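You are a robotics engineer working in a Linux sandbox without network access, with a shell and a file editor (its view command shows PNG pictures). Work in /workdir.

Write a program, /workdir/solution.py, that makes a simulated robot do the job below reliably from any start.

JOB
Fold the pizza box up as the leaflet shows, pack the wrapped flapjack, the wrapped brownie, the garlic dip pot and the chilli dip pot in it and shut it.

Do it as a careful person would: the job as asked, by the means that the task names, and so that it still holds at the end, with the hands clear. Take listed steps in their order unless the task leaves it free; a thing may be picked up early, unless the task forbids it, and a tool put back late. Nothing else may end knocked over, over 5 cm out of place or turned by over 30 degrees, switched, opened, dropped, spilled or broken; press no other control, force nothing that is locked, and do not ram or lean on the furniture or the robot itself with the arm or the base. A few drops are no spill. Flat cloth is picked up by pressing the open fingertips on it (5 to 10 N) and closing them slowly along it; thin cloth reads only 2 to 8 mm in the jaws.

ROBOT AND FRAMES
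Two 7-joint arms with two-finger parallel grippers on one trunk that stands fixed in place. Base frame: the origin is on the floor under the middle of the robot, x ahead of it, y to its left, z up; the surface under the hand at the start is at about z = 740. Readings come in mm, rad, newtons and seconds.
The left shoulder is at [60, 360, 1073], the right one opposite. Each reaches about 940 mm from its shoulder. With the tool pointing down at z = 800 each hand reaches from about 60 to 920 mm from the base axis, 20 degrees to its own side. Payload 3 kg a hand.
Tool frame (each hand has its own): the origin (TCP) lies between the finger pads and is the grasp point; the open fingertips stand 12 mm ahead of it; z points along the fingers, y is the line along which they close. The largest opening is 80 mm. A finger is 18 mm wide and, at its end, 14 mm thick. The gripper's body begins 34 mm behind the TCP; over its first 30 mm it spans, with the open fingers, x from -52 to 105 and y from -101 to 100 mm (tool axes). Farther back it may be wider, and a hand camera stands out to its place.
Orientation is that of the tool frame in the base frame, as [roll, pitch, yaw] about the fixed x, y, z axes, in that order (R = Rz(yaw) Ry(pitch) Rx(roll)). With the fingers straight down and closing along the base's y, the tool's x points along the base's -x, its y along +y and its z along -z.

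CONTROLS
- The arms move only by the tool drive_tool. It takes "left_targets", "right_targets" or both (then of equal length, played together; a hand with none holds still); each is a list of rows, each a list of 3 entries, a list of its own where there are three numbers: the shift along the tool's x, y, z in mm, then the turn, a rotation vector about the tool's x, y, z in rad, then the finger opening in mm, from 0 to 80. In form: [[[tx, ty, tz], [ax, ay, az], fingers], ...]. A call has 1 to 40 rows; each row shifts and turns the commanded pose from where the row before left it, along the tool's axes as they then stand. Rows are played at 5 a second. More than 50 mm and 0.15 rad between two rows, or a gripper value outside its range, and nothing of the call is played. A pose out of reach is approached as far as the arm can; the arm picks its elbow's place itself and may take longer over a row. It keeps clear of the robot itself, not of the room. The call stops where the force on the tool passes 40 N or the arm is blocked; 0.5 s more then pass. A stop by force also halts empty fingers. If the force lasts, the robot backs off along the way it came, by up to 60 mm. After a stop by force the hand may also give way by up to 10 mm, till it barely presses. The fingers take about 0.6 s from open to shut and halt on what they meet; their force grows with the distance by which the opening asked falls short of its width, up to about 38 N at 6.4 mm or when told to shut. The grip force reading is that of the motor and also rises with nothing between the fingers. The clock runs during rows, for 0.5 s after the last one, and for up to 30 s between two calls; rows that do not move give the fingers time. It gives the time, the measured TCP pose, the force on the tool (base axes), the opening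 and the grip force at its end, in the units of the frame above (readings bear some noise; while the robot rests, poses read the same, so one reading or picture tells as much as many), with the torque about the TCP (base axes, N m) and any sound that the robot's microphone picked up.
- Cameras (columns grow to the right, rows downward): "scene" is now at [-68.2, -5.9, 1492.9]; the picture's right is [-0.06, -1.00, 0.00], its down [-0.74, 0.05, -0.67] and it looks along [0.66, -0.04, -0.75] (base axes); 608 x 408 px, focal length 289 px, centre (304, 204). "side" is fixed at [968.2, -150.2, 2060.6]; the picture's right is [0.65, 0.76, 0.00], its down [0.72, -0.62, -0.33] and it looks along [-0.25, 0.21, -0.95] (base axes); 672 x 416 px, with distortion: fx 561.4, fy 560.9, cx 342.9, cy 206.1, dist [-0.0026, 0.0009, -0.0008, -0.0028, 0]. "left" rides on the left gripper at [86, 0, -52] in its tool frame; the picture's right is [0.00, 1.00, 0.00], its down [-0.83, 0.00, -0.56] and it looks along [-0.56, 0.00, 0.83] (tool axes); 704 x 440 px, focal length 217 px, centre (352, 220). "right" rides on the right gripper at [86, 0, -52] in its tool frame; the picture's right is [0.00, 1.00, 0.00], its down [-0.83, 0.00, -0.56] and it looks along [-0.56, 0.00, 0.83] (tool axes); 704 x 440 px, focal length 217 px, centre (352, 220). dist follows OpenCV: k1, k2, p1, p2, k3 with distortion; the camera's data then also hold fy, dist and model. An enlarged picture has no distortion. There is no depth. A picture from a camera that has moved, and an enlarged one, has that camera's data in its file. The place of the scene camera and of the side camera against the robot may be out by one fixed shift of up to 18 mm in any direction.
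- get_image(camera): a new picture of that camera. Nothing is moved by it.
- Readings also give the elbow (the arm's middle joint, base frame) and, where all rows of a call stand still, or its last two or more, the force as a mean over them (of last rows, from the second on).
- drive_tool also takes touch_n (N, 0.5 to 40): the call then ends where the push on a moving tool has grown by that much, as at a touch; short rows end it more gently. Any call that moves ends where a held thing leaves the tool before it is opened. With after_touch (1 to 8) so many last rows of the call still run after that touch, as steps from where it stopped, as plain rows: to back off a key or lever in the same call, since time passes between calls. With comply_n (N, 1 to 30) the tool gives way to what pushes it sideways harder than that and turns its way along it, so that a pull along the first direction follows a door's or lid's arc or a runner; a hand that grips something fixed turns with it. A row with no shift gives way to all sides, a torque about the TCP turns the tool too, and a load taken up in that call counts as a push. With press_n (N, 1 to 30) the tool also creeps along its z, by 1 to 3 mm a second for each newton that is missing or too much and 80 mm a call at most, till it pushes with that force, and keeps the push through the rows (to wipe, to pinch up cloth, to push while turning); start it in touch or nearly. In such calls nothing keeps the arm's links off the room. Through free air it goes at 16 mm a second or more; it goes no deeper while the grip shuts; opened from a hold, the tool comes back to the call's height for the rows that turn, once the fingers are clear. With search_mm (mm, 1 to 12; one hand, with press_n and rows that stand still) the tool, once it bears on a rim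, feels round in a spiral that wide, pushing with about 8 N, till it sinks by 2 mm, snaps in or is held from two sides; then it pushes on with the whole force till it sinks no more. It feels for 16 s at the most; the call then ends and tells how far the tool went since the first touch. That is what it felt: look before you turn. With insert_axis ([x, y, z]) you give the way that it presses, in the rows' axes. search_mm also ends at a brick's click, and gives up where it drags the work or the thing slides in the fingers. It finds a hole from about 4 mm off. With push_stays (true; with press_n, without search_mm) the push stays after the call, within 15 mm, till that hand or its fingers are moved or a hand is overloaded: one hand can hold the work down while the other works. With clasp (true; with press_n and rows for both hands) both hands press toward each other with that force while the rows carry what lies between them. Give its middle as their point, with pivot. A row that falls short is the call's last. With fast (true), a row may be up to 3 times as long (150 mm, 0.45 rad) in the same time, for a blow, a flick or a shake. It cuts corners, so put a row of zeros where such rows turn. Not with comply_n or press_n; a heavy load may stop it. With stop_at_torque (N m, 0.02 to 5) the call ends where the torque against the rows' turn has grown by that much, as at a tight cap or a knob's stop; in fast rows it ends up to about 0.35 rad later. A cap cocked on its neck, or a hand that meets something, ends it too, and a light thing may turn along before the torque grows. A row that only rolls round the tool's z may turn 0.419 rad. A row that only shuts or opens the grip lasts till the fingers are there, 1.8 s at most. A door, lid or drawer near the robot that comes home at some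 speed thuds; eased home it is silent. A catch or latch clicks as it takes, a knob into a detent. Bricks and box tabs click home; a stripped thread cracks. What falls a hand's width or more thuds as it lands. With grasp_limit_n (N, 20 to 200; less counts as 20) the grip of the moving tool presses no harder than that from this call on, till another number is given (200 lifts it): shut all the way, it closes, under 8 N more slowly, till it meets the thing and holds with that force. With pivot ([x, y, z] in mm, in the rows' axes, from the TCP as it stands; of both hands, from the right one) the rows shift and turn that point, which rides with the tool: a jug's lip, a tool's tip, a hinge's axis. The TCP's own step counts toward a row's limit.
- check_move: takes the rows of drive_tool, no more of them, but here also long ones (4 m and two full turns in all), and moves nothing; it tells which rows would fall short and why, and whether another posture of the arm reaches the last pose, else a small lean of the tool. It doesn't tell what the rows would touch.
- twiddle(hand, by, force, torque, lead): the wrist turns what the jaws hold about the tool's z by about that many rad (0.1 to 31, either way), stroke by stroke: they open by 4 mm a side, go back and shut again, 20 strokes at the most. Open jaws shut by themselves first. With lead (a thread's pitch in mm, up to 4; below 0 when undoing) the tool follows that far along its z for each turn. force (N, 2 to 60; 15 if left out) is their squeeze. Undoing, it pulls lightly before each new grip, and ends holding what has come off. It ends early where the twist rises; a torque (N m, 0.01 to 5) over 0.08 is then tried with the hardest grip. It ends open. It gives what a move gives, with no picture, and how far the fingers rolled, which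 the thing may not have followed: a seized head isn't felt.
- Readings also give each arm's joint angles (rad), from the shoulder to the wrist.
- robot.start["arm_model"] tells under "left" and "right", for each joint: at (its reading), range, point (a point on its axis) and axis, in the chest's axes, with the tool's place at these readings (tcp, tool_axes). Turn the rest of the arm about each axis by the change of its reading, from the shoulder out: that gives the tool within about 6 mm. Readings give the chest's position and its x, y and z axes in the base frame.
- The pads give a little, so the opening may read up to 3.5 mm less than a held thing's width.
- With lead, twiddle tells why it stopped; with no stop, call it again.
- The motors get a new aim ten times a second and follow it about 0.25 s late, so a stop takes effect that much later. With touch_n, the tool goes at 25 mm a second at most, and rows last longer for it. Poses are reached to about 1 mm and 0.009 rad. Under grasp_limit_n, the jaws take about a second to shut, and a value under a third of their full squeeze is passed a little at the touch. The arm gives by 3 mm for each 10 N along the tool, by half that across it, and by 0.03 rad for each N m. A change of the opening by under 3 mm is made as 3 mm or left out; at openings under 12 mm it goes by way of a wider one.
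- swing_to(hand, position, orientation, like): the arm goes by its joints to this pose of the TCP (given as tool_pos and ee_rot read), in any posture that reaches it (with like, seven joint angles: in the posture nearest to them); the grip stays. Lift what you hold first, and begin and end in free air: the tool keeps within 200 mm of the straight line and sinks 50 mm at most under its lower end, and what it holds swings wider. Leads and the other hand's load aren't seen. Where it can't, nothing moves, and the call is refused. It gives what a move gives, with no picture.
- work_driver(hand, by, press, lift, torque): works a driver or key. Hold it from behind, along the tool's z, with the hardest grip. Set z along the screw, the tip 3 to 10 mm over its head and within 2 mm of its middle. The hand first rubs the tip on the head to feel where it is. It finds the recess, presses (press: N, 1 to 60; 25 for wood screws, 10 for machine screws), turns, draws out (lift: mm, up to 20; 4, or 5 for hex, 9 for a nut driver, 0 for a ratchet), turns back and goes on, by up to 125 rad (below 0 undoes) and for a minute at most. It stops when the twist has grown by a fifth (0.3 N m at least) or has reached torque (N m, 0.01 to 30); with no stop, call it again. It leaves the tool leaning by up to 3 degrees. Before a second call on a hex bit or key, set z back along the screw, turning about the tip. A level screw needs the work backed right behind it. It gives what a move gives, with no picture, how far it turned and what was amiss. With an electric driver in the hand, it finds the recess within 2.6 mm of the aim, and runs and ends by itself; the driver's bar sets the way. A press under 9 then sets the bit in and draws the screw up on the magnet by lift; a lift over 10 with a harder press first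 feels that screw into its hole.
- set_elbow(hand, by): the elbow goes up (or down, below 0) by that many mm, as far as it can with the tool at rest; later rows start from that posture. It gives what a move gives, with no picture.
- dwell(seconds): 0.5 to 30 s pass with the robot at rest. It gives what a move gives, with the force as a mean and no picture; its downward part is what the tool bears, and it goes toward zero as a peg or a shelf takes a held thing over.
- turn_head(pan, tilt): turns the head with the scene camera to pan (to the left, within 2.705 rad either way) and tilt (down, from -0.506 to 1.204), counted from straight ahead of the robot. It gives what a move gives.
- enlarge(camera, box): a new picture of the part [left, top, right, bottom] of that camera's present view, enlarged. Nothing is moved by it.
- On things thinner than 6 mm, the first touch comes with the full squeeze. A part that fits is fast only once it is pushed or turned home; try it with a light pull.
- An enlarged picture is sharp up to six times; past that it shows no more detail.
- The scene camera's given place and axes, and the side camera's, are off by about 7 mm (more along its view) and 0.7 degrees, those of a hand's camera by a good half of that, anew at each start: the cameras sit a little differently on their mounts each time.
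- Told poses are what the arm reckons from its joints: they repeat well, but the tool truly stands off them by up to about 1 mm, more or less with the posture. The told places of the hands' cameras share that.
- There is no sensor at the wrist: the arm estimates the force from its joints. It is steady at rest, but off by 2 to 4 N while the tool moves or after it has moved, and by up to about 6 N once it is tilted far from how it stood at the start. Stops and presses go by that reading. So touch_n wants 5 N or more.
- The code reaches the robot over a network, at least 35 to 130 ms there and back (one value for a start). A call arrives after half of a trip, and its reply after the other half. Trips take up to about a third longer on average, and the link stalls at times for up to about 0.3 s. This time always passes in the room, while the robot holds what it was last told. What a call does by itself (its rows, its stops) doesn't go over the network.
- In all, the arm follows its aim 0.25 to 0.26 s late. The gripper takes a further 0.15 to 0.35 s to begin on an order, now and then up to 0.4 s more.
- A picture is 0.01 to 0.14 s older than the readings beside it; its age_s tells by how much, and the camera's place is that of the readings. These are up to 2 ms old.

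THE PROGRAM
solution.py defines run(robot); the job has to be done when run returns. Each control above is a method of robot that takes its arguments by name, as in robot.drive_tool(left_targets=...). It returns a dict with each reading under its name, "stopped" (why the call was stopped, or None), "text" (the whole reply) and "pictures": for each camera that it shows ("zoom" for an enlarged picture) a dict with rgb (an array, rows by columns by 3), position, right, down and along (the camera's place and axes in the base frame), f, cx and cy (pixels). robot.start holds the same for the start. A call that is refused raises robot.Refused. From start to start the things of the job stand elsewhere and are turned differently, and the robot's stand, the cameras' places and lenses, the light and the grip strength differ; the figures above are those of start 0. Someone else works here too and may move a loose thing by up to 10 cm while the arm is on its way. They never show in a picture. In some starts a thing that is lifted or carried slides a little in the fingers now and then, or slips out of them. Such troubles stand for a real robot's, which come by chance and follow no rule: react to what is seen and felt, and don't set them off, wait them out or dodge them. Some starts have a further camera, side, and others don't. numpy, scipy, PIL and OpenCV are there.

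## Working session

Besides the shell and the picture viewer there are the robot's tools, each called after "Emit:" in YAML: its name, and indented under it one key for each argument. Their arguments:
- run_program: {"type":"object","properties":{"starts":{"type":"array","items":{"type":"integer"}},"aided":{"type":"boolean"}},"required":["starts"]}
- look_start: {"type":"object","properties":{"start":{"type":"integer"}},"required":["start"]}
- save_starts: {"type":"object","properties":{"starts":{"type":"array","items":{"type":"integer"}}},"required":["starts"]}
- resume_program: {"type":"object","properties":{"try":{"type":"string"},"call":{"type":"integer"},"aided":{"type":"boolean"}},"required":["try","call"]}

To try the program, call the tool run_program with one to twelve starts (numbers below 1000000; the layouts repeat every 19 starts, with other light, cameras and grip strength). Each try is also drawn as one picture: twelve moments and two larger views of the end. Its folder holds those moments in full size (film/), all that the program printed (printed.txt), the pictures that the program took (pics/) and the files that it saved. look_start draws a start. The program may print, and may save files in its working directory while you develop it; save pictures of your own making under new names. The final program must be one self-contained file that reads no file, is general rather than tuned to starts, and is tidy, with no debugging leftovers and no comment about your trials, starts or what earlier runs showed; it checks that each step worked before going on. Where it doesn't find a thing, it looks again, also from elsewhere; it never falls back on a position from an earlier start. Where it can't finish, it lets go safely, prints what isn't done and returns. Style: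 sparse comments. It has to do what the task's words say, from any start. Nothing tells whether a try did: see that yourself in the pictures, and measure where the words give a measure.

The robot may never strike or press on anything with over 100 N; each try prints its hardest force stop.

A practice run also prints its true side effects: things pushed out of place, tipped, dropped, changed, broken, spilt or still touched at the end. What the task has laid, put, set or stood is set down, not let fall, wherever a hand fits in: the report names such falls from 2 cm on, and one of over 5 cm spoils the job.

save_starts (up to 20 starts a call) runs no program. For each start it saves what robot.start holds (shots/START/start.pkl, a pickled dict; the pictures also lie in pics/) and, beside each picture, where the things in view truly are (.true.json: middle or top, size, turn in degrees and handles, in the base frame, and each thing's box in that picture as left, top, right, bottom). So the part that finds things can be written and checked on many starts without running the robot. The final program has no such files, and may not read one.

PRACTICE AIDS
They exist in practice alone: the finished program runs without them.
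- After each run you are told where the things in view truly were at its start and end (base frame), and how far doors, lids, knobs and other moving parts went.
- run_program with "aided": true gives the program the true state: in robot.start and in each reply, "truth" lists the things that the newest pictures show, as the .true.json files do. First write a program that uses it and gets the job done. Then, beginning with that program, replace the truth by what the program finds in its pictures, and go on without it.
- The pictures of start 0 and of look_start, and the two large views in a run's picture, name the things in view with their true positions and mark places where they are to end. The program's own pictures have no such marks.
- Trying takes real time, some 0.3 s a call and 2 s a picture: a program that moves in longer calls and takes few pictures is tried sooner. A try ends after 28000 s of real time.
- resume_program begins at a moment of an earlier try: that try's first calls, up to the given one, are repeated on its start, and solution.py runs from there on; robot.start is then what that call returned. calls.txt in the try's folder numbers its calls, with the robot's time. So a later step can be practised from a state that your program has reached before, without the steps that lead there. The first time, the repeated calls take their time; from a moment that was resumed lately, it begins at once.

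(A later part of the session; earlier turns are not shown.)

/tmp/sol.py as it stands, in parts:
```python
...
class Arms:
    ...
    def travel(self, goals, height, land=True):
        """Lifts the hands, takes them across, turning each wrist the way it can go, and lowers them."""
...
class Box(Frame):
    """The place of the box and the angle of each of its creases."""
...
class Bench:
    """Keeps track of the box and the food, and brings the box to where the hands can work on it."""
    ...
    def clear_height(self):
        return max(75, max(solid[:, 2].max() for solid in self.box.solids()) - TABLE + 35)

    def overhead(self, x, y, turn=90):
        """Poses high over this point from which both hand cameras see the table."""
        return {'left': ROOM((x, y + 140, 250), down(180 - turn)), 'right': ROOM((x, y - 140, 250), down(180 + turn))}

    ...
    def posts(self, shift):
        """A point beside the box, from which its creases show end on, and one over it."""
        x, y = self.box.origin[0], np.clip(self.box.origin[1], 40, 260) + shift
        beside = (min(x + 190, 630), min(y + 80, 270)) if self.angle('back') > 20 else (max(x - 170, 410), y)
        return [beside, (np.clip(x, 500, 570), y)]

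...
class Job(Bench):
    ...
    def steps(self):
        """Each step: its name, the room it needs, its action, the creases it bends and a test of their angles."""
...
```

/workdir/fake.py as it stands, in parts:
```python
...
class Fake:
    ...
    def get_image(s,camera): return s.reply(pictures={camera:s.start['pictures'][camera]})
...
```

```bash
cd /workdir && ls runs/100_start190/pics/*.png | xargs -n1 basename | tr '\n' ' '; cat mont.py; cat build; cat S; cat R; cat dev.py | head -50; ls src
```

```text
000_left.png 000_right.png 000_scene.png 000_side.png 003_left.png 004_right.png 007_left.png 008_right.png 010_left.png 011_right.png 012_scene.png 014_right.png 015_left.png 043_left.png 044_right.png 047_left.png 048_right.png 050_left.png 051_right.png 052_scene.png 053_zoom.png 054_zoom.png 055_zoom.png 056_zoom.png 058_left.png 059_right.png 061_scene.png 063_left.png 064_right.png 076_left.png 077_right.png 078_scene.png 080_left.png 081_right.png 092_left.png 093_right.png 094_scene.png 096_left.png 097_right.png 105_left.png 106_right.png 107_scene.png 109_left.png 110_right.png 127_left.png 128_right.png 131_left.png 132_right.png 133_scene.png 135_right.png 136_left.png 148_left.png 149_right.png 151_left.png 152_right.png 153_scene.png 155_right.png 156_left.png 175_left.png 176_right.png 179_left.png 180_right.png 181_scene.png 183_left.png 184_right.png 199_left.png 200_right.png 202_left.png 203_right.png 204_scene.png 206_left.png 213_left.png 214_right.png 215_scene.png 217_right.png 218_left.png 233_left.png 234_right.png 236_left.png 237_right.png 238_scene.png 240_left.png 241_right.png 254_left.png 255_right.png 258_left.png 259_right.png 260_scene.png 262_left.png 263_right.png 272_left.png 273_right.png 275_left.png 276_right.png 277_scene.png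 279_left.png 280_right.png 288_left.png 289_right.png 291_left.png 292_right.png 293_scene.png 295_left.png 296_right.png 308_left.png 309_right.png 311_left.png 312_right.png 313_scene.png 315_left.png 316_right.png 346_left.png 347_right.png 349_left.png 350_right.png 351_scene.png 353_left.png 359_left.png 360_right.png 361_scene.png 363_left.png 364_right.png 371_left.png 372_right.png 374_left.png 375_right.png 376_scene.png 378_left.png 384_left.png 385_right.png 386_scene.png 388_left.png 389_right.png 418_left.png 419_right.png 421_left.png 422_right.png 423_scene.png import sys,glob,os
from PIL import Image
d=sorted(glob.glob('runs/*'))[-1] if not os.path.isdir(sys.argv[1]) else sys.argv.pop(1)
fs=[f for a in sys.argv[1:] for f in sorted(glob.glob(f'{d}/{a}.png'))]
n=len(fs);c=1 if n==1 else 2 if n<=4 else 3 if n<=9 else 4
w=int(os.environ.get('W',640 if c<3 else 520 if c==3 else 440));h=int(w*.62)
M=Image.new('RGB',(w*c,h*((n+c-1)//c)))
from PIL import ImageDraw
for k,f in enumerate(fs):
    i=Image.open(f).resize((w,h),Image.LANCZOS);ImageDraw.Draw(i).text((4,4),os.path.basename(f)[:-4],fill=(255,255,0));M.paste(i,((k%c)*w,(k//c)*h))
M.save('v/a.png');print(d,n)
#!/usr/bin/env python3
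"""./build            final
   ./build dev [until=STEP] [from=RUN:STEP]"""
import sys,glob,pickle,zlib,base64
s=''.join(open(f).read() for f in sorted(glob.glob('/workdir/src/[a-f]_*.py')))
if 'dev' in sys.argv:
    o=dict(a.split('=',1) for a in sys.argv[1:] if '=' in a); R=None
    if 'from' in o:
        run,step=o['from'].split(':'); d=sorted(glob.glob(f'/workdir/runs/{run}') or glob.glob(f'/workdir/runs/{run}*'))[0]
        S=pickle.loads(zlib.decompress(open(d+'/states.pkl','rb').read())); k=[k for k in S if k.startswith(step)][0]
        R=base64.b64encode(zlib.compress(pickle.dumps((k,*S[k])))).decode(); print('resume',d[14:],'call',S[k][0],k)
    s+=open('/workdir/over.py').read()+f"UNTIL={o.get('until')!r}\nRESUME={R!r}\n"
    if 'extra' in o: s+=open(o['extra']).read()
compile(s,'solution.py','exec'); open('/workdir/solution.py','w').write(s)
#!/bin/bash
# ./S RUN [grep-pattern]  : summary lines of a run's log
for d in $(ls -d runs/$1 2>/dev/null || ls -d runs/$1*); do echo "--- $d"; grep -E "${2:-^####|==|##|STOP|PRINT|REFUSED|END|Trace|heard|reach}" $d/log.txt | sed -E 's/ +/ /g; s/\[ /[/g; s/ \]/]/g' | cut -c1-${W:-170}; done
#!/bin/bash
# ./R RUN from-pattern to-pattern : the full log between two patterns
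sed -n "/$2/,/${3:-END}/p" $(ls -d runs/$1 2>/dev/null || ls -d runs/$1*)/log.txt | sed -E 's/ +/ /g; s/\[ /[/g; s/ \]/]/g' | cut -c1-${W:-200}
SH={'left side':'Ls','right side':'Rs','left front ear':'Lfe','right front ear':'Rfe','left back ear':'Lbe','right back ear':'Rbe','front wall':'Fw','wall top':'Top','inner wall':'In','back wall':'Bw','lid':'Lid','left lid wing':'Lw','right lid wing':'Rw','lid flap':'Fl'}
class BB(Bot):
    def __init__(s,robot,c=None,yaw=None):
        Bot.__init__(s,robot)
        if c is None:
            T={t['name']:t for t in robot.start['truth']}; c=T['pizza box']['centre']; yaw=T['pizza box']['yaw']
        s.c=A([c[0],c[1],740.]); s.B=Rz(yaw)
    def loc(s,p): return s.B.T@(p-s.c)
    def W(s,p,R,g=None,at=(0,0,12)):
        R=s.B@R
        return (s.c+s.B@A(p,float)-R@A(at,float),R,g)
    def ang(s,tag='',only=None):
        tr=s.r.get('truth') or []
        o=[f"{SH[t['name'][10:]]}={t['now']}" for t in tr if t['name'][10:] in SH and abs(t['now'])>.15]
        bx=[(t['centre'],t['yaw'],t['tilt']) for t in tr if t['name']=='pizza box']
        print('   ',tag,f"t={s.r['t']}",*o,*bx)
    def view(s,name,cam='side',at=(0,0,20),size=220):
        c=s.robot.start['pictures'].get(cam) if cam in('side','scene') else None
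        if c is None: c=s.pic(cam)
        P=s.c+s.B@A(at,float); u,v=project(c,P); w=c['f']*size/((P-c['position'])@c['along'])
        H,Wd=c['rgb'].shape[:2]
        s.zoom(cam,[max(0,u-w),max(0,v-w*.62),min(Wd,u+w),min(H,v+w*.62)],name); s.r['truth']=s.truth
def T(head,lean=0,toward=None):
    """tool down with its x (camera) at heading head; top leaned by lean toward the heading toward"""
    R=Rz(head+180)@DOWN
    if lean: R=Rz(toward)@Ry(lean)@Rz(-toward)@R
    return R
def sync(b):
    bx=[t for t in b.r['truth'] if t['name']=='pizza box'][0]
    if 'FAKE' not in globals(): b.c[:2]=bx['centre'][:2]; b.B=Rz(bx['yaw'])
HOLD=[(None,),(None,)]
def part(b,n): 
    v=[t['now'] for t in b.r['truth'] if t['name']=='pizza box '+n]; return v[0] if v else 0
a_base.py
b_model.py
c_sight.py
d_plan.py
e_bench.py
f_job.py
```

```bash
cd /workdir && python3 - <<'E'
from PIL import Image, ImageDraw
d='runs/100_start190/pics/'
names=['254_left','255_right','288_left','289_right','295_left','296_right','308_left','309_right','346_left','347_right','418_left','419_right']
M=Image.new('RGB',(4*480,3*330))
for k,n in enumerate(names):
    i=Image.open(d+n+'.png'); i=i.crop((152,60,552,335)).resize((480,330),Image.LANCZOS)
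    ImageDraw.Draw(i).text((4,4),n,fill=(255,255,0)); M.paste(i,((k%4)*480,(k//4)*330))
M.save('v/a.png')
E
cat over.py
```

```text
# ---------------- development overlay ----------------
import sys, pickle, base64, zlib, traceback, time
np.set_printoptions(precision=1, suppress=True, linewidth=250)
_LOG = open('log.txt', 'w')
_print = print
def log(*a):
    _LOG.write(' '.join(str(x) for x in a) + '\n'); _LOG.flush()
def print(*a):
    log('PRINT', *a); _print(*[str(x)[:110] for x in a])
SH = {'left side': 'Ls', 'right side': 'Rs', 'left front ear': 'Lfe', 'right front ear': 'Rfe', 'left back ear': 'Lbe', 'right back ear': 'Rbe', 'front wall': 'Fw', 'wall top': 'Top', 'inner wall': 'In', 'back wall': 'Bw', 'lid': 'Lid', 'left lid wing': 'Lw', 'right lid wing': 'Rw', 'lid flap': 'Fl'}
KEY = {('side', -1): 'Ls', ('side', 1): 'Rs', ('front ear', -1): 'Lfe', ('front ear', 1): 'Rfe', ('back ear', -1): 'Lbe', ('back ear', 1): 'Rbe', 'front': 'Fw', 'top': 'Top', 'inner': 'In', 'back': 'Bw', 'lid': 'Lid', ('wing', -1): 'Lw', ('wing', 1): 'Rw', 'flap': 'Fl'}
class Spy:
    def __init__(s, robot):
        s.r, s.start, s.Refused, s.n, s.job, s.true, s.last, s.t = robot, robot.start, robot.Refused, 0, None, {}, {}, 0
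        s.note(robot.start); s.changes()
    def note(s, r):
        s.t = r.get('t', s.t)
        for t in r.get('truth') or []:
            k = SH.get(t['name'][10:])
            if k: s.true[k] = t['now']
            elif t['name'] == 'pizza box': s.true['box'] = vec(*t['centre'], t['yaw'], t['tilt'])
            elif 't-shirt' in t['name']: s.true['tee'] = vec(*t['centre'])
            elif t['name'] in FOOD or t['name'] == 'green board': s.true[t['name']] = vec(*t['centre'], t['yaw'], t.get('tilt', 0))
    def changes(s):
        o = []
        for k, v in s.true.items():
            if np.abs(v - s.last.get(k, 0)).max() > 1.5:
                s.last[k] = v; o.append(f"{k.replace('wrapped ', '').replace(' dip pot', '')}={v if np.isscalar(v) else v.astype(int)}")
        return ' '.join(o)
    def where(s):
        f, o = sys._getframe(2), []
        while f:
            if f.f_globals is globals() and f.f_code.co_name not in ('go', 'run', 'carry_out', 'w', '<listcomp>', '<dictcomp>', '_run'): o.append(f'{f.f_code.co_name}:{f.f_lineno}')
            f = f.f_back
        return '<'.join(o[:2])
    def __getattr__(s, name):
        def call(**kw):
            s.n += 1
            try: r = getattr(s.r, name)(**kw)
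            except s.Refused as e:
                log(f'[{s.n}] REFUSED', name, s.where(), e); raise
            s.note(r)
            if name in ('drive_tool', 'dwell', 'swing_to'):
                B, o = s.job.box, []
                for h in HANDS:
                    F = vec(*r.get(h + '_mean force', r[h + '_ft_force'])) @ B.axes
                    if h + '_targets' in kw or kw.get('hand') == h:
                        R = Rotation.from_euler('xyz', r[h + '_ee_rot']).as_matrix()
                        o.append(f"{h[0]}{B.local(r[h + '_tool_pos'] + R @ TIP).round().astype(int)}F{F.round().astype(int)}o{r[h + '_opening']:.0f}" + (f"g{r[h + '_finger_force']:.0f}" if r[h + '_finger_force'] > 3 else ''))
                    elif norm(F) > 7: o.append(f'({h[0]}F{F.round().astype(int)})')
                if name == 'swing_to': o.append(str(np.round(r[kw['hand'] + '_joint angles'], 1)))
                extra = [l for l in r['text'].split('\n') if l and not l.startswith(('t:', 'left_', 'right_', 'chest', 'head', 'left joints', 'right joints', 'stops so far'))]
                log(f"[{s.n} {s.t:.0f}] {s.where()}", *o, ('STOP ' + r['stopped'][:100]) if r['stopped'] else '', extra or '', s.changes())
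            return r
        return call
def _err(j):
    t = j.robot.true.get('box')
    return '' if t is None else f'err {np.r_[(j.box.origin - t[:3])[:2], wrap(j.box.yaw - t[3])]}'
def _wrap(cls, name, after):
    f = getattr(cls, name)
    def w(j, *a, **k):
        try: r = f(j, *a, **k)
        except Exception as e:
            log(f'  ## {name} raised {type(e).__name__} {e}'); raise
        after(j, r, *a); return r
    setattr(cls, name, w)
AG = []
_agreement = agreement
def agreement(views, box):
    AG.append(round(float(_agreement(views, box)), 2)); return AG[-1]
def _ag():
    o = list(AG); AG.clear(); return o
_wrap(Bench, 'calibrate', lambda j, r: log('  == calibrate', j.box.place, _err(j), _ag(), j.errors))
_covered = covered
def covered(views, box):
    c = _covered(views, box); log('  == covered', len(c), *((box.local(c).min(0), box.local(c).max(0)) if len(c) else ())); return c
_wrap(Bench, 'survey', lambda j, r, *c: log(f'  == survey @{j.robot.n}', j.box.place, _err(j), _ag(), *[f"{KEY[k]} {j.angle(k):.0f}/{j.robot.true.get(KEY[k])}" for k in c], j.robot.changes()))
_wrap(Bench, 'glance', lambda j, r, *c: log(f'  == glance @{j.robot.n}', _err(j), _ag(), j.robot.changes()))
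def _food(j, r, name, *a):
    t = j.robot.true.get(name)
    log(f'  == food @{j.robot.n}', name, None if r is None else np.r_[r.origin, r.yaw], '' if t is None or r is None else f'err {np.r_[(r.origin - t[:3])[:2], wrap(r.yaw - t[3], 180)]}', SC)
    SC.clear()
SC = []
_match = match_food
def match_food(*a):
    r = _match(*a); SC.append(round(float(r[1]), 2)); return r
_wrap(Bench, 'find_food', _food); _wrap(Bench, 'see_food', _food)
_wrap(Table, 'better_place', lambda t, r, needs, box: r is not None and log('  == move to', r, 'margin', t.margin(needs, box.place[None]), '->', t.margin(needs, r[None]), 'edge', t.edge))
VIEWS = {}
def _view(j, v, camera, *a):
    r = {k: x for k, x in j.arms.reading.items() if k.startswith(HANDS)}
    VIEWS[j.robot.n] = dict(camera=camera, reading=r, place=j.box.place, fold=j.box.fold, true=dict(j.robot.true), errors=dict(j.errors), white=v.white, where=j.robot.where(), food={k: f.place for k, f in j.food.items()})
    open('views.pkl', 'wb').write(pickle.dumps(VIEWS))
_wrap(Bench, 'view', _view)
_carry = Job.carry_out
def _dump(j):
    d = {k: v for k, v in j.__dict__.items() if k not in ('robot', 'arms', 'scene', 'box', 'table', 'food', 'start')}
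    return dict(d=d, box=(j.box.place, j.box.fold), food={k: (v.origin, v.axes) for k, v in j.food.items()}, table=dict(j.table.__dict__))
def carry_out(j, name, *a):
    if name in SKIP: return True
    log(f'#### {name} @{j.robot.n} t={j.robot.t}')
    STATES[name] = (j.robot.n, _dump(j)); open('states.pkl', 'wb').write(zlib.compress(pickle.dumps(STATES)))
    if name == UNTIL: raise SystemExit
    return _carry(j, name, *a)
Job.carry_out = carry_out
STATES, SKIP = {}, []
_init = Job.__init__
def __init__(j, robot):
    _init(j, robot); robot.job = j
    if RESUME:
        name, n, st = pickle.loads(zlib.decompress(base64.b64decode(RESUME)))
        robot.n = n; j.__dict__.update(st['d']); j.box = Box(*st['box']); j.table.__dict__.update(st['table'])
        j.food = {k: Frame(*v) for k, v in st['food'].items()}
        names = [s[0] for s in j.steps()]; SKIP.extend(names[:names.index(name)])
        j.start = lambda: setattr(j, 'scene', j.view('scene'))
Job.__init__ = __init__
_run = run
def run(robot):
    t0 = time.process_time(); spy = Spy(robot)
    try: _run(spy)
    except SystemExit: pass
    except Exception: log(traceback.format_exc()); _print('EXC', traceback.format_exc()[-300:])
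    log('END', spy.t, 'cpu', round(time.process_time() - t0), {k: v for k, v in spy.true.items()})
```

View /workdir/v/a.png

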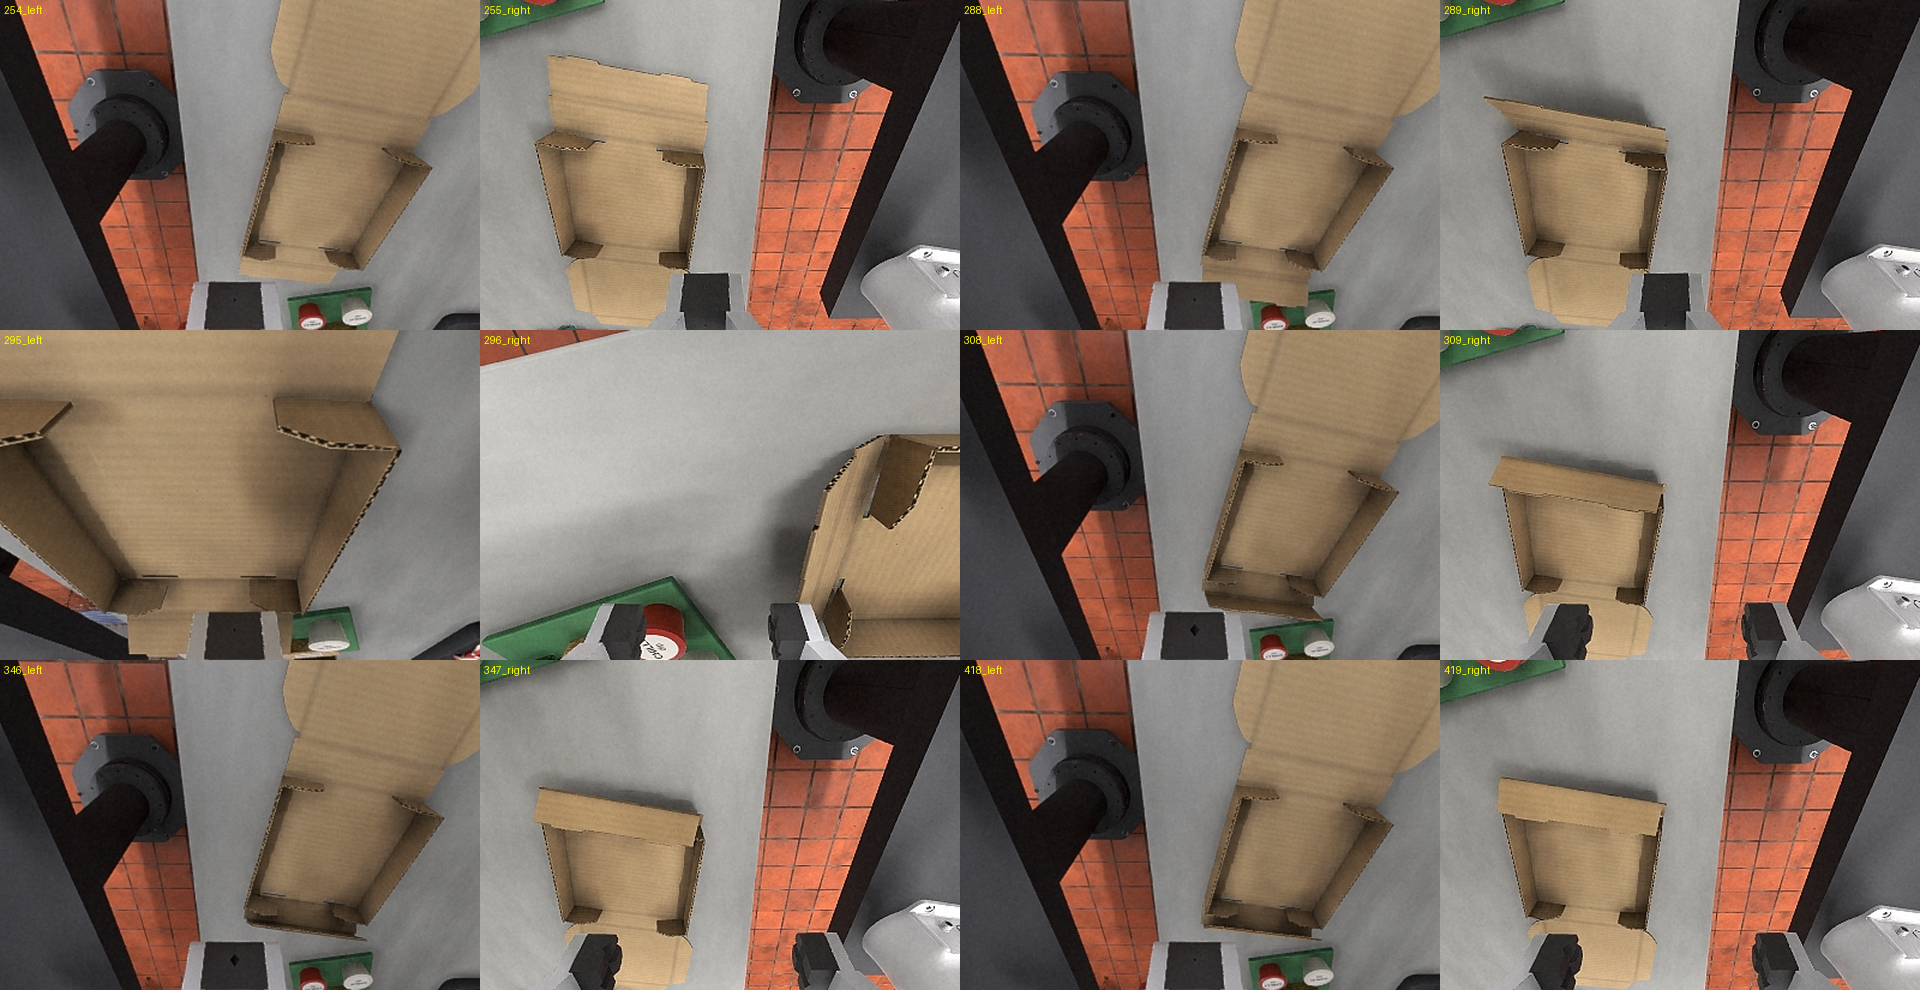

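```bash
cd /workdir && for s in 123 134 140; do echo "--- $s"; ./R 098_start$s '#### front wall up' '#### back wall up' | cut -c1-190; done
```

```text
--- 123
#### front wall up @199 t=321.7
[200 325] travel:199<approach:807 l[29 63 78]F[-1 -1 -1]o0g19 r[-18 -200 77]F[-2 -1 0]o0g17 
 == glance @202 err [-0.5 0.4 0.3] [1.0] 
[203 329] approach:809<hold_base:1062 l[28 63 10]F[1 1 0]o0g19 r[-18 -199 17]F[-2 -1 -2]o0g17 
[204 331] press:221<hold_base:1063 l[28 63 6]F[-5 -3 20]o0g19 
[205 336] raise_front:1074 (lF[0 4 14]) r[-19 -104 67]F[-2 -2 0]o0g17 box=[502 320 741 -10 0] Fw=81.4 Top=12.9 In=5.4
[206 339] wait:139<raise_front:1075 (lF[0 4 15]) 
[207 341] raise_front:1076 (lF[0 3 14]) r[-19 -179 99]F[0 0 -2]o0g17 Fw=42.8 Top=7.0 In=1.4
[208 344] travel:199<survey:783 l[-103 68 250]F[0 1 -1]o0g18 r[-54 -208 250]F[1 -1 0]o0g17 
[211 346] travel:199<survey:783 l[-14 83 250]F[1 0 -1]o0g19 r[35 -193 249]F[-1 0 -1]o0g17 
 == survey @214 [500.9 320.3 -10.3] err [-0.1 0.3 -0.3] [0.98] Fw 46/42.8 
#### front wall rolled over @214 t=346.4
[215 351] travel:199<approach:807 l[28 63 97]F[0 0 -1]o0g19 r[-48 -205 96]F[-1 0 -1]o50 
 == glance @217 err [-0.1 0.3 -0.3] [0.99] 
[218 356] approach:809<hold_base:1062 l[28 63 11]F[0 1 1]o0g19 r[-48 -205 48]F[1 0 -1]o50 
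[219 358] press:221<hold_base:1063 l[28 63 6]F[-6 -2 21]o0g18 
[220 361] roll_front:1101 (lF[-4 -2 21]) r[-48 -136 80]F[0 -2 -1]o50 Fw=84.5 Top=9.7 In=3.1
[221 364] roll_front:1104 (lF[-3 0 20]) r[-47 -81 38]F[-1 -4 7]o50 Lfe=102.6 Fw=91.4 Top=69.3 In=20.6 Rfe=106.1
[222 365] roll_front:1107 (lF[-3 1 20]) r[-47 -79 29]F[0 -2 5]o44 Ls=90.0 Lfe=99.9 Top=86.4 Rfe=98.1
[223 367] roll_front:1107 (lF[-3 1 19]) r[-46 -79 24]F[-2 0 5]o39 Lfe=91.9 Fw=88.5 Top=97.7 Rfe=90.9
[224 369] roll_front:1111 l[28 221 100]F[-1 -1 -1]o0g18 
[225 370] roll_front:1107 r[-47 -80 18]F[-1 2 5]o34 box=[503 322 741 -10 0] In=34.4
[226 371] roll_front:1107 r[-47 -82 15]F[-2 0 6]o29 In=43.9
[227 372] roll_front:1107 r[-47 -86 12]F[-2 -1 5]o24g6 In=55.7
[228 374] roll_front:1107 r[-47 -87 12]F[-1 1 6]o22g10 box=[502 320 741 -10 0] Lfe=90.0 In=59.3
[229 376] latch_tabs:1121<roll_front:1112 r[-47 -91 12]F[-2 1 3]o21g21 box=[501 317 741 -10 0] Top=91.5 In=66.5
[230 377] latch_tabs:1123<roll_front:1112 r[-47 -91 12]F[-1 0 5]o21g22 Fw=90.6 Top=86.7 In=71.7
[231 378] latch_tabs:1123<roll_front:1112 r[-47 -90 13]F[-1 -2 6]o22g24 box=[502 319 741 -10 0] Lfe=93.5 Rfe=93.3
[232 379] latch_tabs:1123<roll_front:1112 r[-47 -90 14]F[0 -1 6]o21g22 Top=78.4 In=84.5
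[233 381] latch_tabs:1123<roll_front:1112 r[-48 -93 13]F[-1 1 5]o12g22 box=[501 319 749 -10 5] Lfe=89.5 Fw=88.9 Top=72.2 Bw=-2.5 In=100.0 Rfe=89.5
[234 383] latch_tabs:1123<roll_front:1112 r[-47 -92 12]F[-1 0 2]o9g22 box=[502 322 742 -10 0] Top=70.3 Bw=-0.1 In=109.8
[235 384] latch_tabs:1123<roll_front:1112 r[-47 -91 12]F[-1 0 2]o10g24 Fw=90.6 Top=76.6 In=103.8
[236 386] latch_tabs:1123<roll_front:1112 r[-47 -91 11]F[-1 0 1]o12g24 ['heard: click, click'] box=[503 325 742 -10 0] Top=79.8 In=100.8
[237 388] latch_tabs:1128<roll_front:1112 r[-48 -93 54]F[-1 2 0]o30 In=99.1
[238 392] travel:199<survey:783 l[-104 63 251]F[1 1 -1]o0g19 r[-53 -213 249]F[-2 1 -2]o30 
[241 395] travel:199<survey:783 l[-15 79 250]F[-1 0 -1]o0g19 r[37 -197 250]F[0 0 0]o30 
 == survey @244 [501.4 325. -10.4] err [-0.6 -0. -0.4] [0.98] Fw 87/89.3 
#### back wall up @244 t=394.6
--- 134
#### front wall up @200 t=318.8
[201 322] travel:199<approach:807 l[30 61 78]F[0 0 0]o0g31 r[-19 -200 78]F[0 -1 1]o0g30 
 == glance @203 err [-0.3 0.6 0.4] [0.99] 
[204 326] approach:809<hold_base:1062 l[30 62 11]F[0 0 2]o0g31 r[-19 -201 19]F[0 0 2]o0g31 
[205 328] press:221<hold_base:1063 l[31 62 6]F[-4 -1 16]o0g31 
[206 330] press:227<hold_base:1063 l[31 62 6]F[-3 -1 18]o0g31 
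[207 335] raise_front:1074 (lF[-1 3 16]) r[-19 -106 67]F[0 -2 0]o0g31 box=[544 230 741 -5 0] Fw=84.2 Top=6.3 In=5.1
[208 337] wait:139<raise_front:1075 (lF[-1 3 17]) 
[209 339] raise_front:1076 (lF[0 3 16]) r[-19 -180 99]F[0 1 0]o0g31 Fw=44.5 Top=1.4 In=1.4
[210 342] travel:199<survey:783 l[-144 129 249]F[0 0 0]o0g31 r[-120 -150 250]F[0 -2 0]o0g31 
[213 345] travel:199<survey:783 l[-11 139 250]F[0 1 0]o0g31 r[12 -140 250]F[0 -1 0]o0g32 
 == survey @216 [543.9 229.9 -5.2] err [-0.1 0.9 -0.2] [0.96] Fw 44/44.5 
#### front wall rolled over @216 t=345.1
[217 350] travel:199<approach:807 l[31 62 96]F[0 0 0]o0g31 r[-48 -208 97]F[-1 -3 2]o50 
 == glance @219 err [-0.1 0.9 -0.2] [1.0] 
[220 354] approach:809<hold_base:1062 l[30 61 11]F[1 -1 2]o0g30 r[-48 -208 49]F[0 0 2]o50 
[221 357] press:221<hold_base:1063 l[31 61 6]F[-5 -2 16]o0g31 
[222 358] press:227<hold_base:1063 l[31 61 6]F[-3 -2 17]o0g31 
[223 360] roll_front:1101 (lF[-3 -2 18]) r[-48 -138 81]F[0 -2 1]o50 Fw=86.5 Top=4.1 In=3.3
[224 364] roll_front:1104 (lF[-2 -1 17]) r[-47 -82 39]F[0 -3 7]o50 Fw=91.3 Top=71.7 Rfe=103.1 Lfe=101.3 In=17.3
[225 365] roll_front:1107 (lF[-2 -1 17]) r[-47 -81 31]F[0 -2 6]o45 Ls=89.9 Top=88.2 Rfe=93.6 Lfe=98.3
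[226 367] roll_front:1107 (lF[-2 -1 17]) r[-48 -79 24]F[0 1 6]o39 Top=97.6 Lfe=93.0 In=19.1
[227 368] roll_front:1111 l[31 219 101]F[1 -1 0]o0g31 Rfe=91.8
[228 370] roll_front:1107 r[-48 -82 18]F[0 0 0]o33g4 STOP stopped in row 2 (right hand): the held thing left the tool; the commanded pose is now the measured ['stopped in row 2 (right hand):
[229 371] roll_front:1107 l[31 220 100]F[0 -1 0]o0g31 r[-48 -82 18]F[0 -2 7]o33 Rfe=90.1
[230 373] roll_front:1107 r[-47 -84 15]F[0 1 1]o29g3 STOP stopped in row 1 (right hand): the held thing left the tool; the commanded pose is now the measured ['stopped in row 1 (right hand):
[231 374] roll_front:1107 l[31 220 100]F[0 -1 0]o0g31 r[-48 -84 14]F[1 0 7]o29 
[232 375] roll_front:1107 r[-50 -86 12]F[-1 -1 2]o24 STOP stopped in row 1 (right hand): the held thing left the tool; the commanded pose is now the measured ['stopped in row 1 (right hand):
[233 376] roll_front:1107 l[30 220 100]F[1 0 0]o0g31 r[-49 -86 12]F[-2 0 4]o24g3 
[234 377] roll_front:1107 r[-48 -88 12]F[-1 0 6]o22g16 Fw=89.2 Lfe=89.5 In=59.2
[235 379] latch_tabs:1121<roll_front:1112 r[-48 -93 13]F[-1 -2 6]o9g40 Top=71.5 In=108.8
[236 380] latch_tabs:1123<roll_front:1112 r[-48 -92 13]F[0 -1 3]o9g40 Top=74.3 In=106.1
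[237 382] latch_tabs:1123<roll_front:1112 r[-48 -92 13]F[-1 -2 4]o10g40 box=[546 232 742 -5 0] Top=78.7 In=101.8
[238 383] latch_tabs:1123<roll_front:1112 r[-48 -91 13]F[-1 -1 5]o11g40 ['heard: click, click'] box=[546 234 742 -5 0]
[239 384] latch_tabs:1128<roll_front:1112 r[-49 -94 54]F[0 -2 1]o30 In=99.2
[240 388] travel:199<survey:783 l[-146 128 250]F[0 0 0]o0g31 r[-120 -151 250]F[-1 -2 0]o30 
[243 391] travel:199<survey:783 l[-12 140 250]F[0 0 -1]o0g31 r[13 -140 249]F[0 -1 1]o30 
 == survey @246 [544.8 233.9 -5.5] err [-0.2 0.9 -0.5] [0.99] Fw 86/89.3 
#### back wall up @246 t=391.2
--- 140
#### front wall up @191 t=303.4
[192 307] travel:199<approach:807 l[29 62 77]F[-1 2 -1]o0g31 r[-20 -199 78]F[-1 1 2]o0g30 
 == glance @194 err [-0.9 0.3 0.4] [0.99] 
[195 311] approach:809<hold_base:1062 l[29 62 10]F[-4 1 -1]o0g31 r[-19 -200 18]F[-2 2 3]o0g29 
[196 313] press:221<hold_base:1063 l[29 62 6]F[-9 1 14]o0g31 
[197 318] raise_front:1074 (lF[-2 6 12]) r[-19 -104 67]F[-1 -1 1]o0g29 box=[546 175 741 -10 0] Fw=83.5 Top=6.4 In=5.2
[198 320] wait:139<raise_front:1075 (lF[-2 6 12]) 
[199 323] raise_front:1076 (lF[-1 5 11]) r[-19 -179 98]F[-2 2 0]o0g29 Fw=44.1 Top=1.4 In=1.4
[200 326] travel:199<survey:783 l[-153 116 250]F[-2 1 0]o0g31 r[-105 -159 250]F[-2 3 1]o0g29 
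[203 328] travel:199<survey:783 l[-23 137 250]F[-2 2 0]o0g31 r[24 -138 249]F[-1 2 1]o0g28 
 == survey @206 [543.6 174. -10.5] err [-1.4 -0. -0.5] [0.98] Fw 44/44.0 
#### front wall rolled over @206 t=328.2
[207 333] travel:199<approach:807 l[29 63 94]F[-2 2 -2]o0g31 r[-49 -206 94]F[-1 3 2]o50 
 == glance @209 err [-1.4 -0. -0.5] [0.99] 
[210 338] approach:809<hold_base:1062 l[29 62 11]F[-3 1 -2]o0g31 r[-48 -207 46]F[-2 4 2]o50 
[211 340] press:221<hold_base:1063 l[30 62 6]F[-7 1 13]o0g30 
[212 341] press:227<hold_base:1063 l[30 62 6]F[-8 1 15]o0g31 
[213 344] roll_front:1101 (lF[-8 1 18]) r[-48 -136 80]F[-1 -1 0]o50 Fw=87.5 Top=4.2 In=3.4
[214 347] roll_front:1104 (lF[-7 2 17]) r[-47 -80 38]F[-1 -3 8]o50 Rfe=109.7 Fw=91.6 Top=68.7 Lfe=104.5 In=20.2
[215 349] roll_front:1107 (lF[-7 2 17]) r[-47 -78 31]F[-1 1 8]o45 Rfe=103.9 Top=64.7 Lfe=102.6 In=40.3
[216 350] roll_front:1107 (lF[-6 2 16]) r[-47 -78 23]F[-1 0 7]o38 Rfe=95.6 Top=79.0 Ls=87.5 Lfe=95.3
[217 352] roll_front:1111 l[29 220 100]F[-2 1 -1]o0g31 Rfe=92.9 Top=81.8
[218 353] roll_front:1107 r[-47 -81 16]F[-1 3 6]o32 Fw=89.0 Top=95.7 Ls=90.0 Lfe=91.8
[219 354] roll_front:1107 r[-47 -83 12]F[-1 4 6]o29 Rfe=90.8 Top=97.5 In=46.9
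[220 356] roll_front:1107 r[-48 -85 11]F[-1 3 6]o24g3 In=56.0
[221 357] roll_front:1107 r[-48 -88 11]F[-1 4 6]o22g15 Lfe=89.4 In=60.7
[222 359] latch_tabs:1121<roll_front:1112 r[-48 -92 12]F[-1 2 5]o9g40 Top=71.8 In=108.4
[223 360] latch_tabs:1123<roll_front:1112 r[-48 -91 12]F[-1 2 6]o9g40 Fw=90.6 Top=74.7 In=105.7
[224 361] latch_tabs:1123<roll_front:1112 r[-47 -90 12]F[-1 2 5]o10g41 box=[546 177 742 -11 0] Top=78.5 In=102.1
[225 362] latch_tabs:1123<roll_front:1112 r[-47 -90 12]F[0 1 6]o12g40 ['heard: click, click'] 
[226 364] latch_tabs:1128<roll_front:1112 r[-47 -93 53]F[-1 3 2]o30 In=99.2
[227 368] travel:199<survey:783 l[-157 114 250]F[-2 0 1]o0g31 r[-105 -162 249]F[0 2 1]o30 
[230 371] travel:199<survey:783 l[-25 138 250]F[-2 0 0]o0g31 r[27 -138 249]F[-1 3 1]o30 
 == survey @233 [544.5 176.9 -10.8] err [-0.5 -0.1 0.2] [0.98] Fw 86/89.3 
#### back wall up @233 t=371.1
```

```bash
cd /workdir && cat runs/099_start146/printed.txt runs/099_start144/printed.txt; grep -l "STOP" runs/0[7-9]*/log.txt | wc -l; grep -h -B0 "STOP.*force on the tool passed" runs/07*/log.txt runs/08[4-9]*/log.txt runs/09*/log.txt | sed -E 's/^\[[0-9 ]+\] //' | awk '{print $1}' | sed -E 's/:[0-9]+//g' | sort | uniq -c | sort -rn; ls runs/0[7-9]*/log.txt | wc -l; grep -l "#### back wall up" runs/0[7-9]*/log.txt | wc -l
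```

```text
front wall rolled over: stopped in row 2 (left hand): the force on the tool passed its limit at 40 N (the readings are from after the stop); the commanded pose is now the measured one
The box is folded, packed and shut.
front wall up: stopped in row 4 (left hand): the force on the tool passed its limit at 40 N (the readings are from after the stop); the commanded pose is now the measured one
The box is folded, packed and shut.
66
     43 --
     29 lead<slide
      3 lower_lid<shut_lid
      2 l[-43
      2 ease_side
      1 travel<approach
      1 press<slide
      1 pick_up<pack
      1 lower_lid
      1 let_go
      1 l[-63
      1 l[-44
      1 l[-42
146
66
```

```bash
cd /workdir && grep -H "passed its limit" runs/083*/printed.txt runs/096*/printed.txt runs/099*/printed.txt runs/100*/printed.txt | cut -c1-110; echo; grep -n "" runs/099_start146/calls.txt | sed -n '195,290p' | cut -d: -f2 | tr '\n' ';' | sed 's/ s drive_tool//g; s/ s get_image/i/g'; echo; sed -n 1,140p src/d_plan.py
```

```text
runs/083_start106/printed.txt:moving the box: stopped in row 12 (right hand): the force on the tool passed its
runs/083_start111/printed.txt:moving the box: stopped in row 12 (right hand): the force on the tool passed its
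runs/083_start111/printed.txt:moving the box: stopped in row 17 (right hand): the force on the tool passed its
runs/096_start125/printed.txt:moving the box: stopped in row 21 (right hand): the force on the tool passed its
runs/096_start130/printed.txt:moving the box: stopped in row 15 (right hand): the force on the tool passed its
runs/096_start130/printed.txt:moving the box: stopped in row 13 (right hand): the force on the tool passed its
runs/099_start144/printed.txt:front wall up: stopped in row 4 (left hand): the force on the tool passed its li
runs/099_start146/printed.txt:front wall rolled over: stopped in row 2 (left hand): the force on the tool pass
runs/099_start149/printed.txt:moving the box: stopped in row 15 (right hand): the force on the tool passed its
runs/100_start156/printed.txt:moving the box: stopped in row 22 (right hand): the force on the tool passed its
runs/100_start190/printed.txt:moving the box: stopped in row 3 (right hand): the force on the tool passed its 
runs/100_start190/printed.txt:moving the box: stopped in row 10 (right hand): the force on the tool passed its
runs/100_start190/printed.txt:front wall rolled over: stopped in row 2 (left hand): the force on the tool pass
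runs/100_start190/printed.txt:front wall rolled over: stopped in row 11 (left hand): the force on the tool pas

195 304.8;196 306.0;197 311.0;198 313.6 s dwell;199 315.8;200 318.8;201 318.8i;202 318.9i;203 321.3;204 321.4i;205 321.5i;206 321.6i;207 325.7;208 325.9i;209 326.0i;210 330.3;211 332.5;212 333.7;213 336.2;214 339.8;215 340.8;216 341.7;217 342.5;218 344.7;219 346.1;220 350.0;221 350.1i;222 350.2i;223 352.6;224 352.6i;225 352.7i;226 352.8i;227 360.0;228 360.0i;229 360.1i;230 364.0;231 366.2;232 367.3;233 370.3;234 371.7;235 372.6;236 374.4;237 375.9;238 377.1;239 378.5;240 379.8;241 381.7;242 382.9;243 384.0;244 385.2;245 386.8;246 388.3;247 389.4;248 390.6;249 391.8;250 393.6;251 394.9;252 396.6;253 397.8;254 399.5;255 401.2;256 405.2;257 405.2i;258 405.4i;259 407.7;260 407.8i;261 407.9i;262 408.0i;263 412.0;264 412.1i;265 416.9;266 418.5;267 421.4;268 422.8;269 426.6;270 426.7i;271 426.8i;272 426.9i;273 430.8;274 430.8i;275 430.9i;276 435.2;277 437.3;278 440.3;279 442.1;280 443.5;281 445.3;282 446.3;283 447.8;284 449.1;285 450.4;286 452.4;287 453.5;288 454.7;289 456.1;290 460.0;


def patch(*rectangles):
    """Points round rectangles that are given as (least x, most x, least y, most y)."""
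    return np.vstack([border(((a, c), (b, c), (b, d), (a, d)), 12)[:, :2] for a, b, c, d in rectangles])


class Needs(NamedTuple):
    """What some work needs around the box, in the box frame."""
    bare: np.ndarray  # nothing may stand here
    low: np.ndarray  # nothing taller than the food may stand here
    borne: np.ndarray  # this has to lie on the table
    reach: list  # hand, fingertip, rotation
    yaws: tuple = (-180, 0, 180)  # least, best, most


def at_wing(back):
    """The farthest pose of the right hand at a wing, with the back wall at this angle."""
    return 'right', rot_x(back) @ (85, 174, -8) + (0, 96.5, 0), rot_x(back) @ down(270, 15, 0)


LID_FLAT = (-119, 119, 135, 349)
FOR_SIDES = Needs(
    patch((-131, 131, -145, 140), (-93, 93, -183, 0), LID_FLAT, (-178, 178, -190, -55)),
    patch((-245, 245, -210, -10), (-225, 225, 0, 70)),
    patch((-178, 178, -190, 135)),
    [('right', (-25, -72, 3), down(180, 18)), ('right', (-143, -112, 0), down(190)),
     ('right', (-65, -115, 16), down(190, 20, 180))],
    (60, 85, 135))
FOR_WALLS = Needs(
    patch((-138, 138, -150, 150), (-93, 93, -183, 0), LID_FLAT, (-45, 5, -215, 0)),
    patch((-230, 230, -190, 190), (-120, 80, -300, 0)),
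    patch((-95, 95, -215, 135)),
    [('right', (0, -55, 3), down(270, 12)), ('right', (144, -96, 16), down(270, 10)),
     ('right', (67, -69, 16), down(270, 10)), ('right', (-49, -80, 45), down(180)),
     ('left', (-135, 125, 65), down(90, 10)), ('left', (-67, 69, 65), down(90, 10))],
    (-15, 15, 45))
FOR_LID = Needs(
    patch((-110, 110, -115, 135), LID_FLAT, (-55, 30, 135, 425)),
    patch((-200, 110, -290, 0)),
    patch((-95, 95, -100, 140)),
    [at_wing(46), ('right', (39, 42, 9), down(270)), ('right', (-36, 57, 9), down(260)),
     ('right', (-60, -190, 80), down(270, 20)), ('left', (0, 270, 190), rot_x(-42) @ down(180))],
    (-10, 5, 45))


def placed(points, places):
    """The points of the box frame as they lie for each of the places."""
    x, y, yaw = places.T[..., None]
    return x + cos(yaw) * points[:, 0] - sin(yaw) * points[:, 1], y + sin(yaw) * points[:, 0] + cos(yaw) * points[:, 1]


def spare_reach(hand, tip, rotation, places):
    """How much of the arm's length is to spare at this pose, for each place of the box."""
    wrist = tip - 219 * rotation[:, 2]
    x, y = placed(np.array([wrist, tip]), places)
    arm = np.c_[x[:, 0], y[:, 0], np.full(len(x), TABLE + wrist[2])] - SHOULDER[hand]
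    axis = np.c_[np.diff(x), np.diff(y), np.full(len(x), tip[2] - wrist[2])] / 219
    stretch = np.hypot((arm * axis).sum(1), norm(np.cross(arm, axis), axis=1) - 88)
    return np.minimum(712 - stretch, stretch - 260)


class Table:
    """A map of what stands on the table besides the box."""

    def __init__(self):
        self.taken = np.zeros(GRID.shape[:2], bool)
        self.by_food = np.zeros(GRID.shape[:2], bool)
        self.reserve = 0  # of reach; it grows when an arm falls short

    def update(self, view, box, food):
        shade = [prism(solid[:, :2], TABLE, solid[:, 2].max()) for solid in box.solids()]
        known = ~grown(view.from_above(view.clear * ~view.mask(shade)) < .99, 4)
        light = np.log(view.rgb[..., 1])
        steep = np.hypot(cv2.Sobel(light, -1, 1, 0), cv2.Sobel(light, -1, 0, 1)) / 8
        odd = (np.abs(cv2.GaussianBlur(view.hue, (0, 0), 1)).max(2) > .11) | (light < -1) | (steep > .07)
        self.taken[known] = view.from_above(odd)[known] > .5
        for item in food:
            self.by_food |= norm(GRID[..., :2] - item.origin[:2], axis=2) < 105
        near = (GRID[..., 0] < 450) & (abs(GRID[..., 1]) < 230)
        self.edge = GRID[(self.taken & near).sum(1) > .7 * near.sum(1).max(), 0, 0].max(initial=200)
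        _, parts, sizes, _ = cv2.connectedComponentsWithStats(np.uint8(self.taken & (GRID[..., 0] > self.edge + 30)))
        things = (parts > 0) & (sizes[parts, cv2.CC_STAT_AREA] > 25)
        self.room = [CELL * (cv2.distanceTransform(np.uint8(~m), cv2.DIST_L2, 5)
                             - cv2.distanceTransform(np.uint8(m), cv2.DIST_L2, 5))
                     for m in (things, things & ~self.by_food)]

    def margin(self, needs, places):
        """The least room to spare, for each place of the box."""
        margins = [spare_reach(*pose, places) - self.reserve for pose in needs.reach]
        for points, room in zip((needs.bare, needs.low), self.room):
            cells = [((v - v0) / CELL).round().astype(int).clip(0, n - 1)
                     for v, v0, n in zip(placed(points, places), GRID[0, 0], room.shape)]
            margins.append(room[tuple(cells)].min(1))
        least, _, most = needs.yaws
        return np.min([*margins, placed(needs.bare, places)[0].min(1) - 180,
                       placed(needs.borne, places)[0].min(1) - self.edge,
                       20 + 4 * np.minimum(places[:, 2] - least, most - places[:, 2])], 0)

    def better_place(self, needs, box):
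        """Where the box should go for this work; None if it may stay."""
        least, best, most = needs.yaws
        places = np.mgrid[400:700:10, 40:380:10, least:most + 1:5].reshape(3, -1).T
        margin, here = self.margin(needs, places), self.margin(needs, box.place[None])[0]
        if here > min(10, margin.max() - 6):
            return None
        effort = norm(places[:, :2] - box.place[:2], axis=1) / 40 + abs(places[:, 2] - best) / 5
        goal = places[np.argmax(np.minimum(margin, 35) - effort)]
        return goal if (abs(goal - box.place) > (8, 8, 3)).any() else None

    def route(self, box, goal, reach=()):
        """Places that lead the box to the goal past the other things."""
        outline = np.vstack([box.local(frame.point(np.c_[BORDERS[name][::3, :2], BORDERS[name][::3, 0] * 0]))
                             for name, frame in box.panels.items()])[:, :2]
        share = np.linspace(0, 1, 13)[:, None]
        bows = np.mgrid[-120:121:20, -120:121:20, :1].reshape(3, -1).T
        routes = box.place + share * (*(goal - box.place)[:2], wrap(goal[2] - box.yaw)) + \
            4 * share * (1 - share) * bows[:, None]
        margin = self.margin(Needs(outline, outline[:1], FOR_LID.borne, reach, (-999, 0, 999)), routes.reshape(-1, 3))
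        cost = (np.clip(25 - margin, 0, None) ** 2).reshape(len(bows), -1).sum(1) + norm(bows, axis=1)
        return routes[cost.argmin()]

    def press_points(self, route):
        """Two fingertip poses with which the hands can slide the flat blank along the route."""
        spots = [(x, y, 10) for x in (-70, -35, 0, 35, 70) for y in range(-165, 300, 30)]
        spots = vec(*spots, *[(x, y, 10) for x in (-110, 110) for y in range(-75, 76, 30)])
        x, y = placed(spots, route)
        left, right = [np.minimum([spare_reach(hand, spot, down(0), route).min() for spot in spots],
                                  x.min(0) - self.edge - 30) for hand in HANDS]
        dx, dy = x[:, :, None] - x[:, None], y[:, :, None] - y[:, None]
        heading = np.degrees(np.arctan2(dy, dx))
        merit = np.min(np.broadcast_arrays(left[:, None], right, np.hypot(dx, dy)[0] - 205,
                                           3 * (heading.min(0) - 40), 3 * (155 - heading.max(0))), 0)
        i, j = np.unravel_index(merit.argmax(), merit.shape)
        heading = heading[0, i, j] - route[0, 2]
        return {'left': (spots[i], down(heading)), 'right': (spots[j], down(heading + 180))}
```

```bash
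cd /workdir && cat > x1.py <<'E'
def _true(j):
    j.robot.get_image(camera='scene'); j.robot.get_image(camera='right')
    t = j.robot.true
    j.box = Box((t['box'][0], t['box'][1], t['box'][3]), {k: t.get(v, 0) for k, v in KEY.items()})
    log('  == true', j.box.place, {v: t.get(v) for v in ('Fw', 'Top', 'In', 'Lfe', 'Rfe', 'Ls', 'Rs')})
def _start(j):
    names = [s[0] for s in j.steps()]; SKIP.extend(names[:names.index('front wall rolled over')])
    _true(j)
Job.start = _start
Bench.settle = lambda j, needs: None
Bench.glance = lambda j, hands: None
def _survey(j, *c):
    j.arms.travel(j.overhead(*j.posts(0)[1]), j.clear_height()); _true(j)
Bench.survey = _survey
E
./build dev "until=back wall up" extra=x1.py
```

```text
(no output)
```

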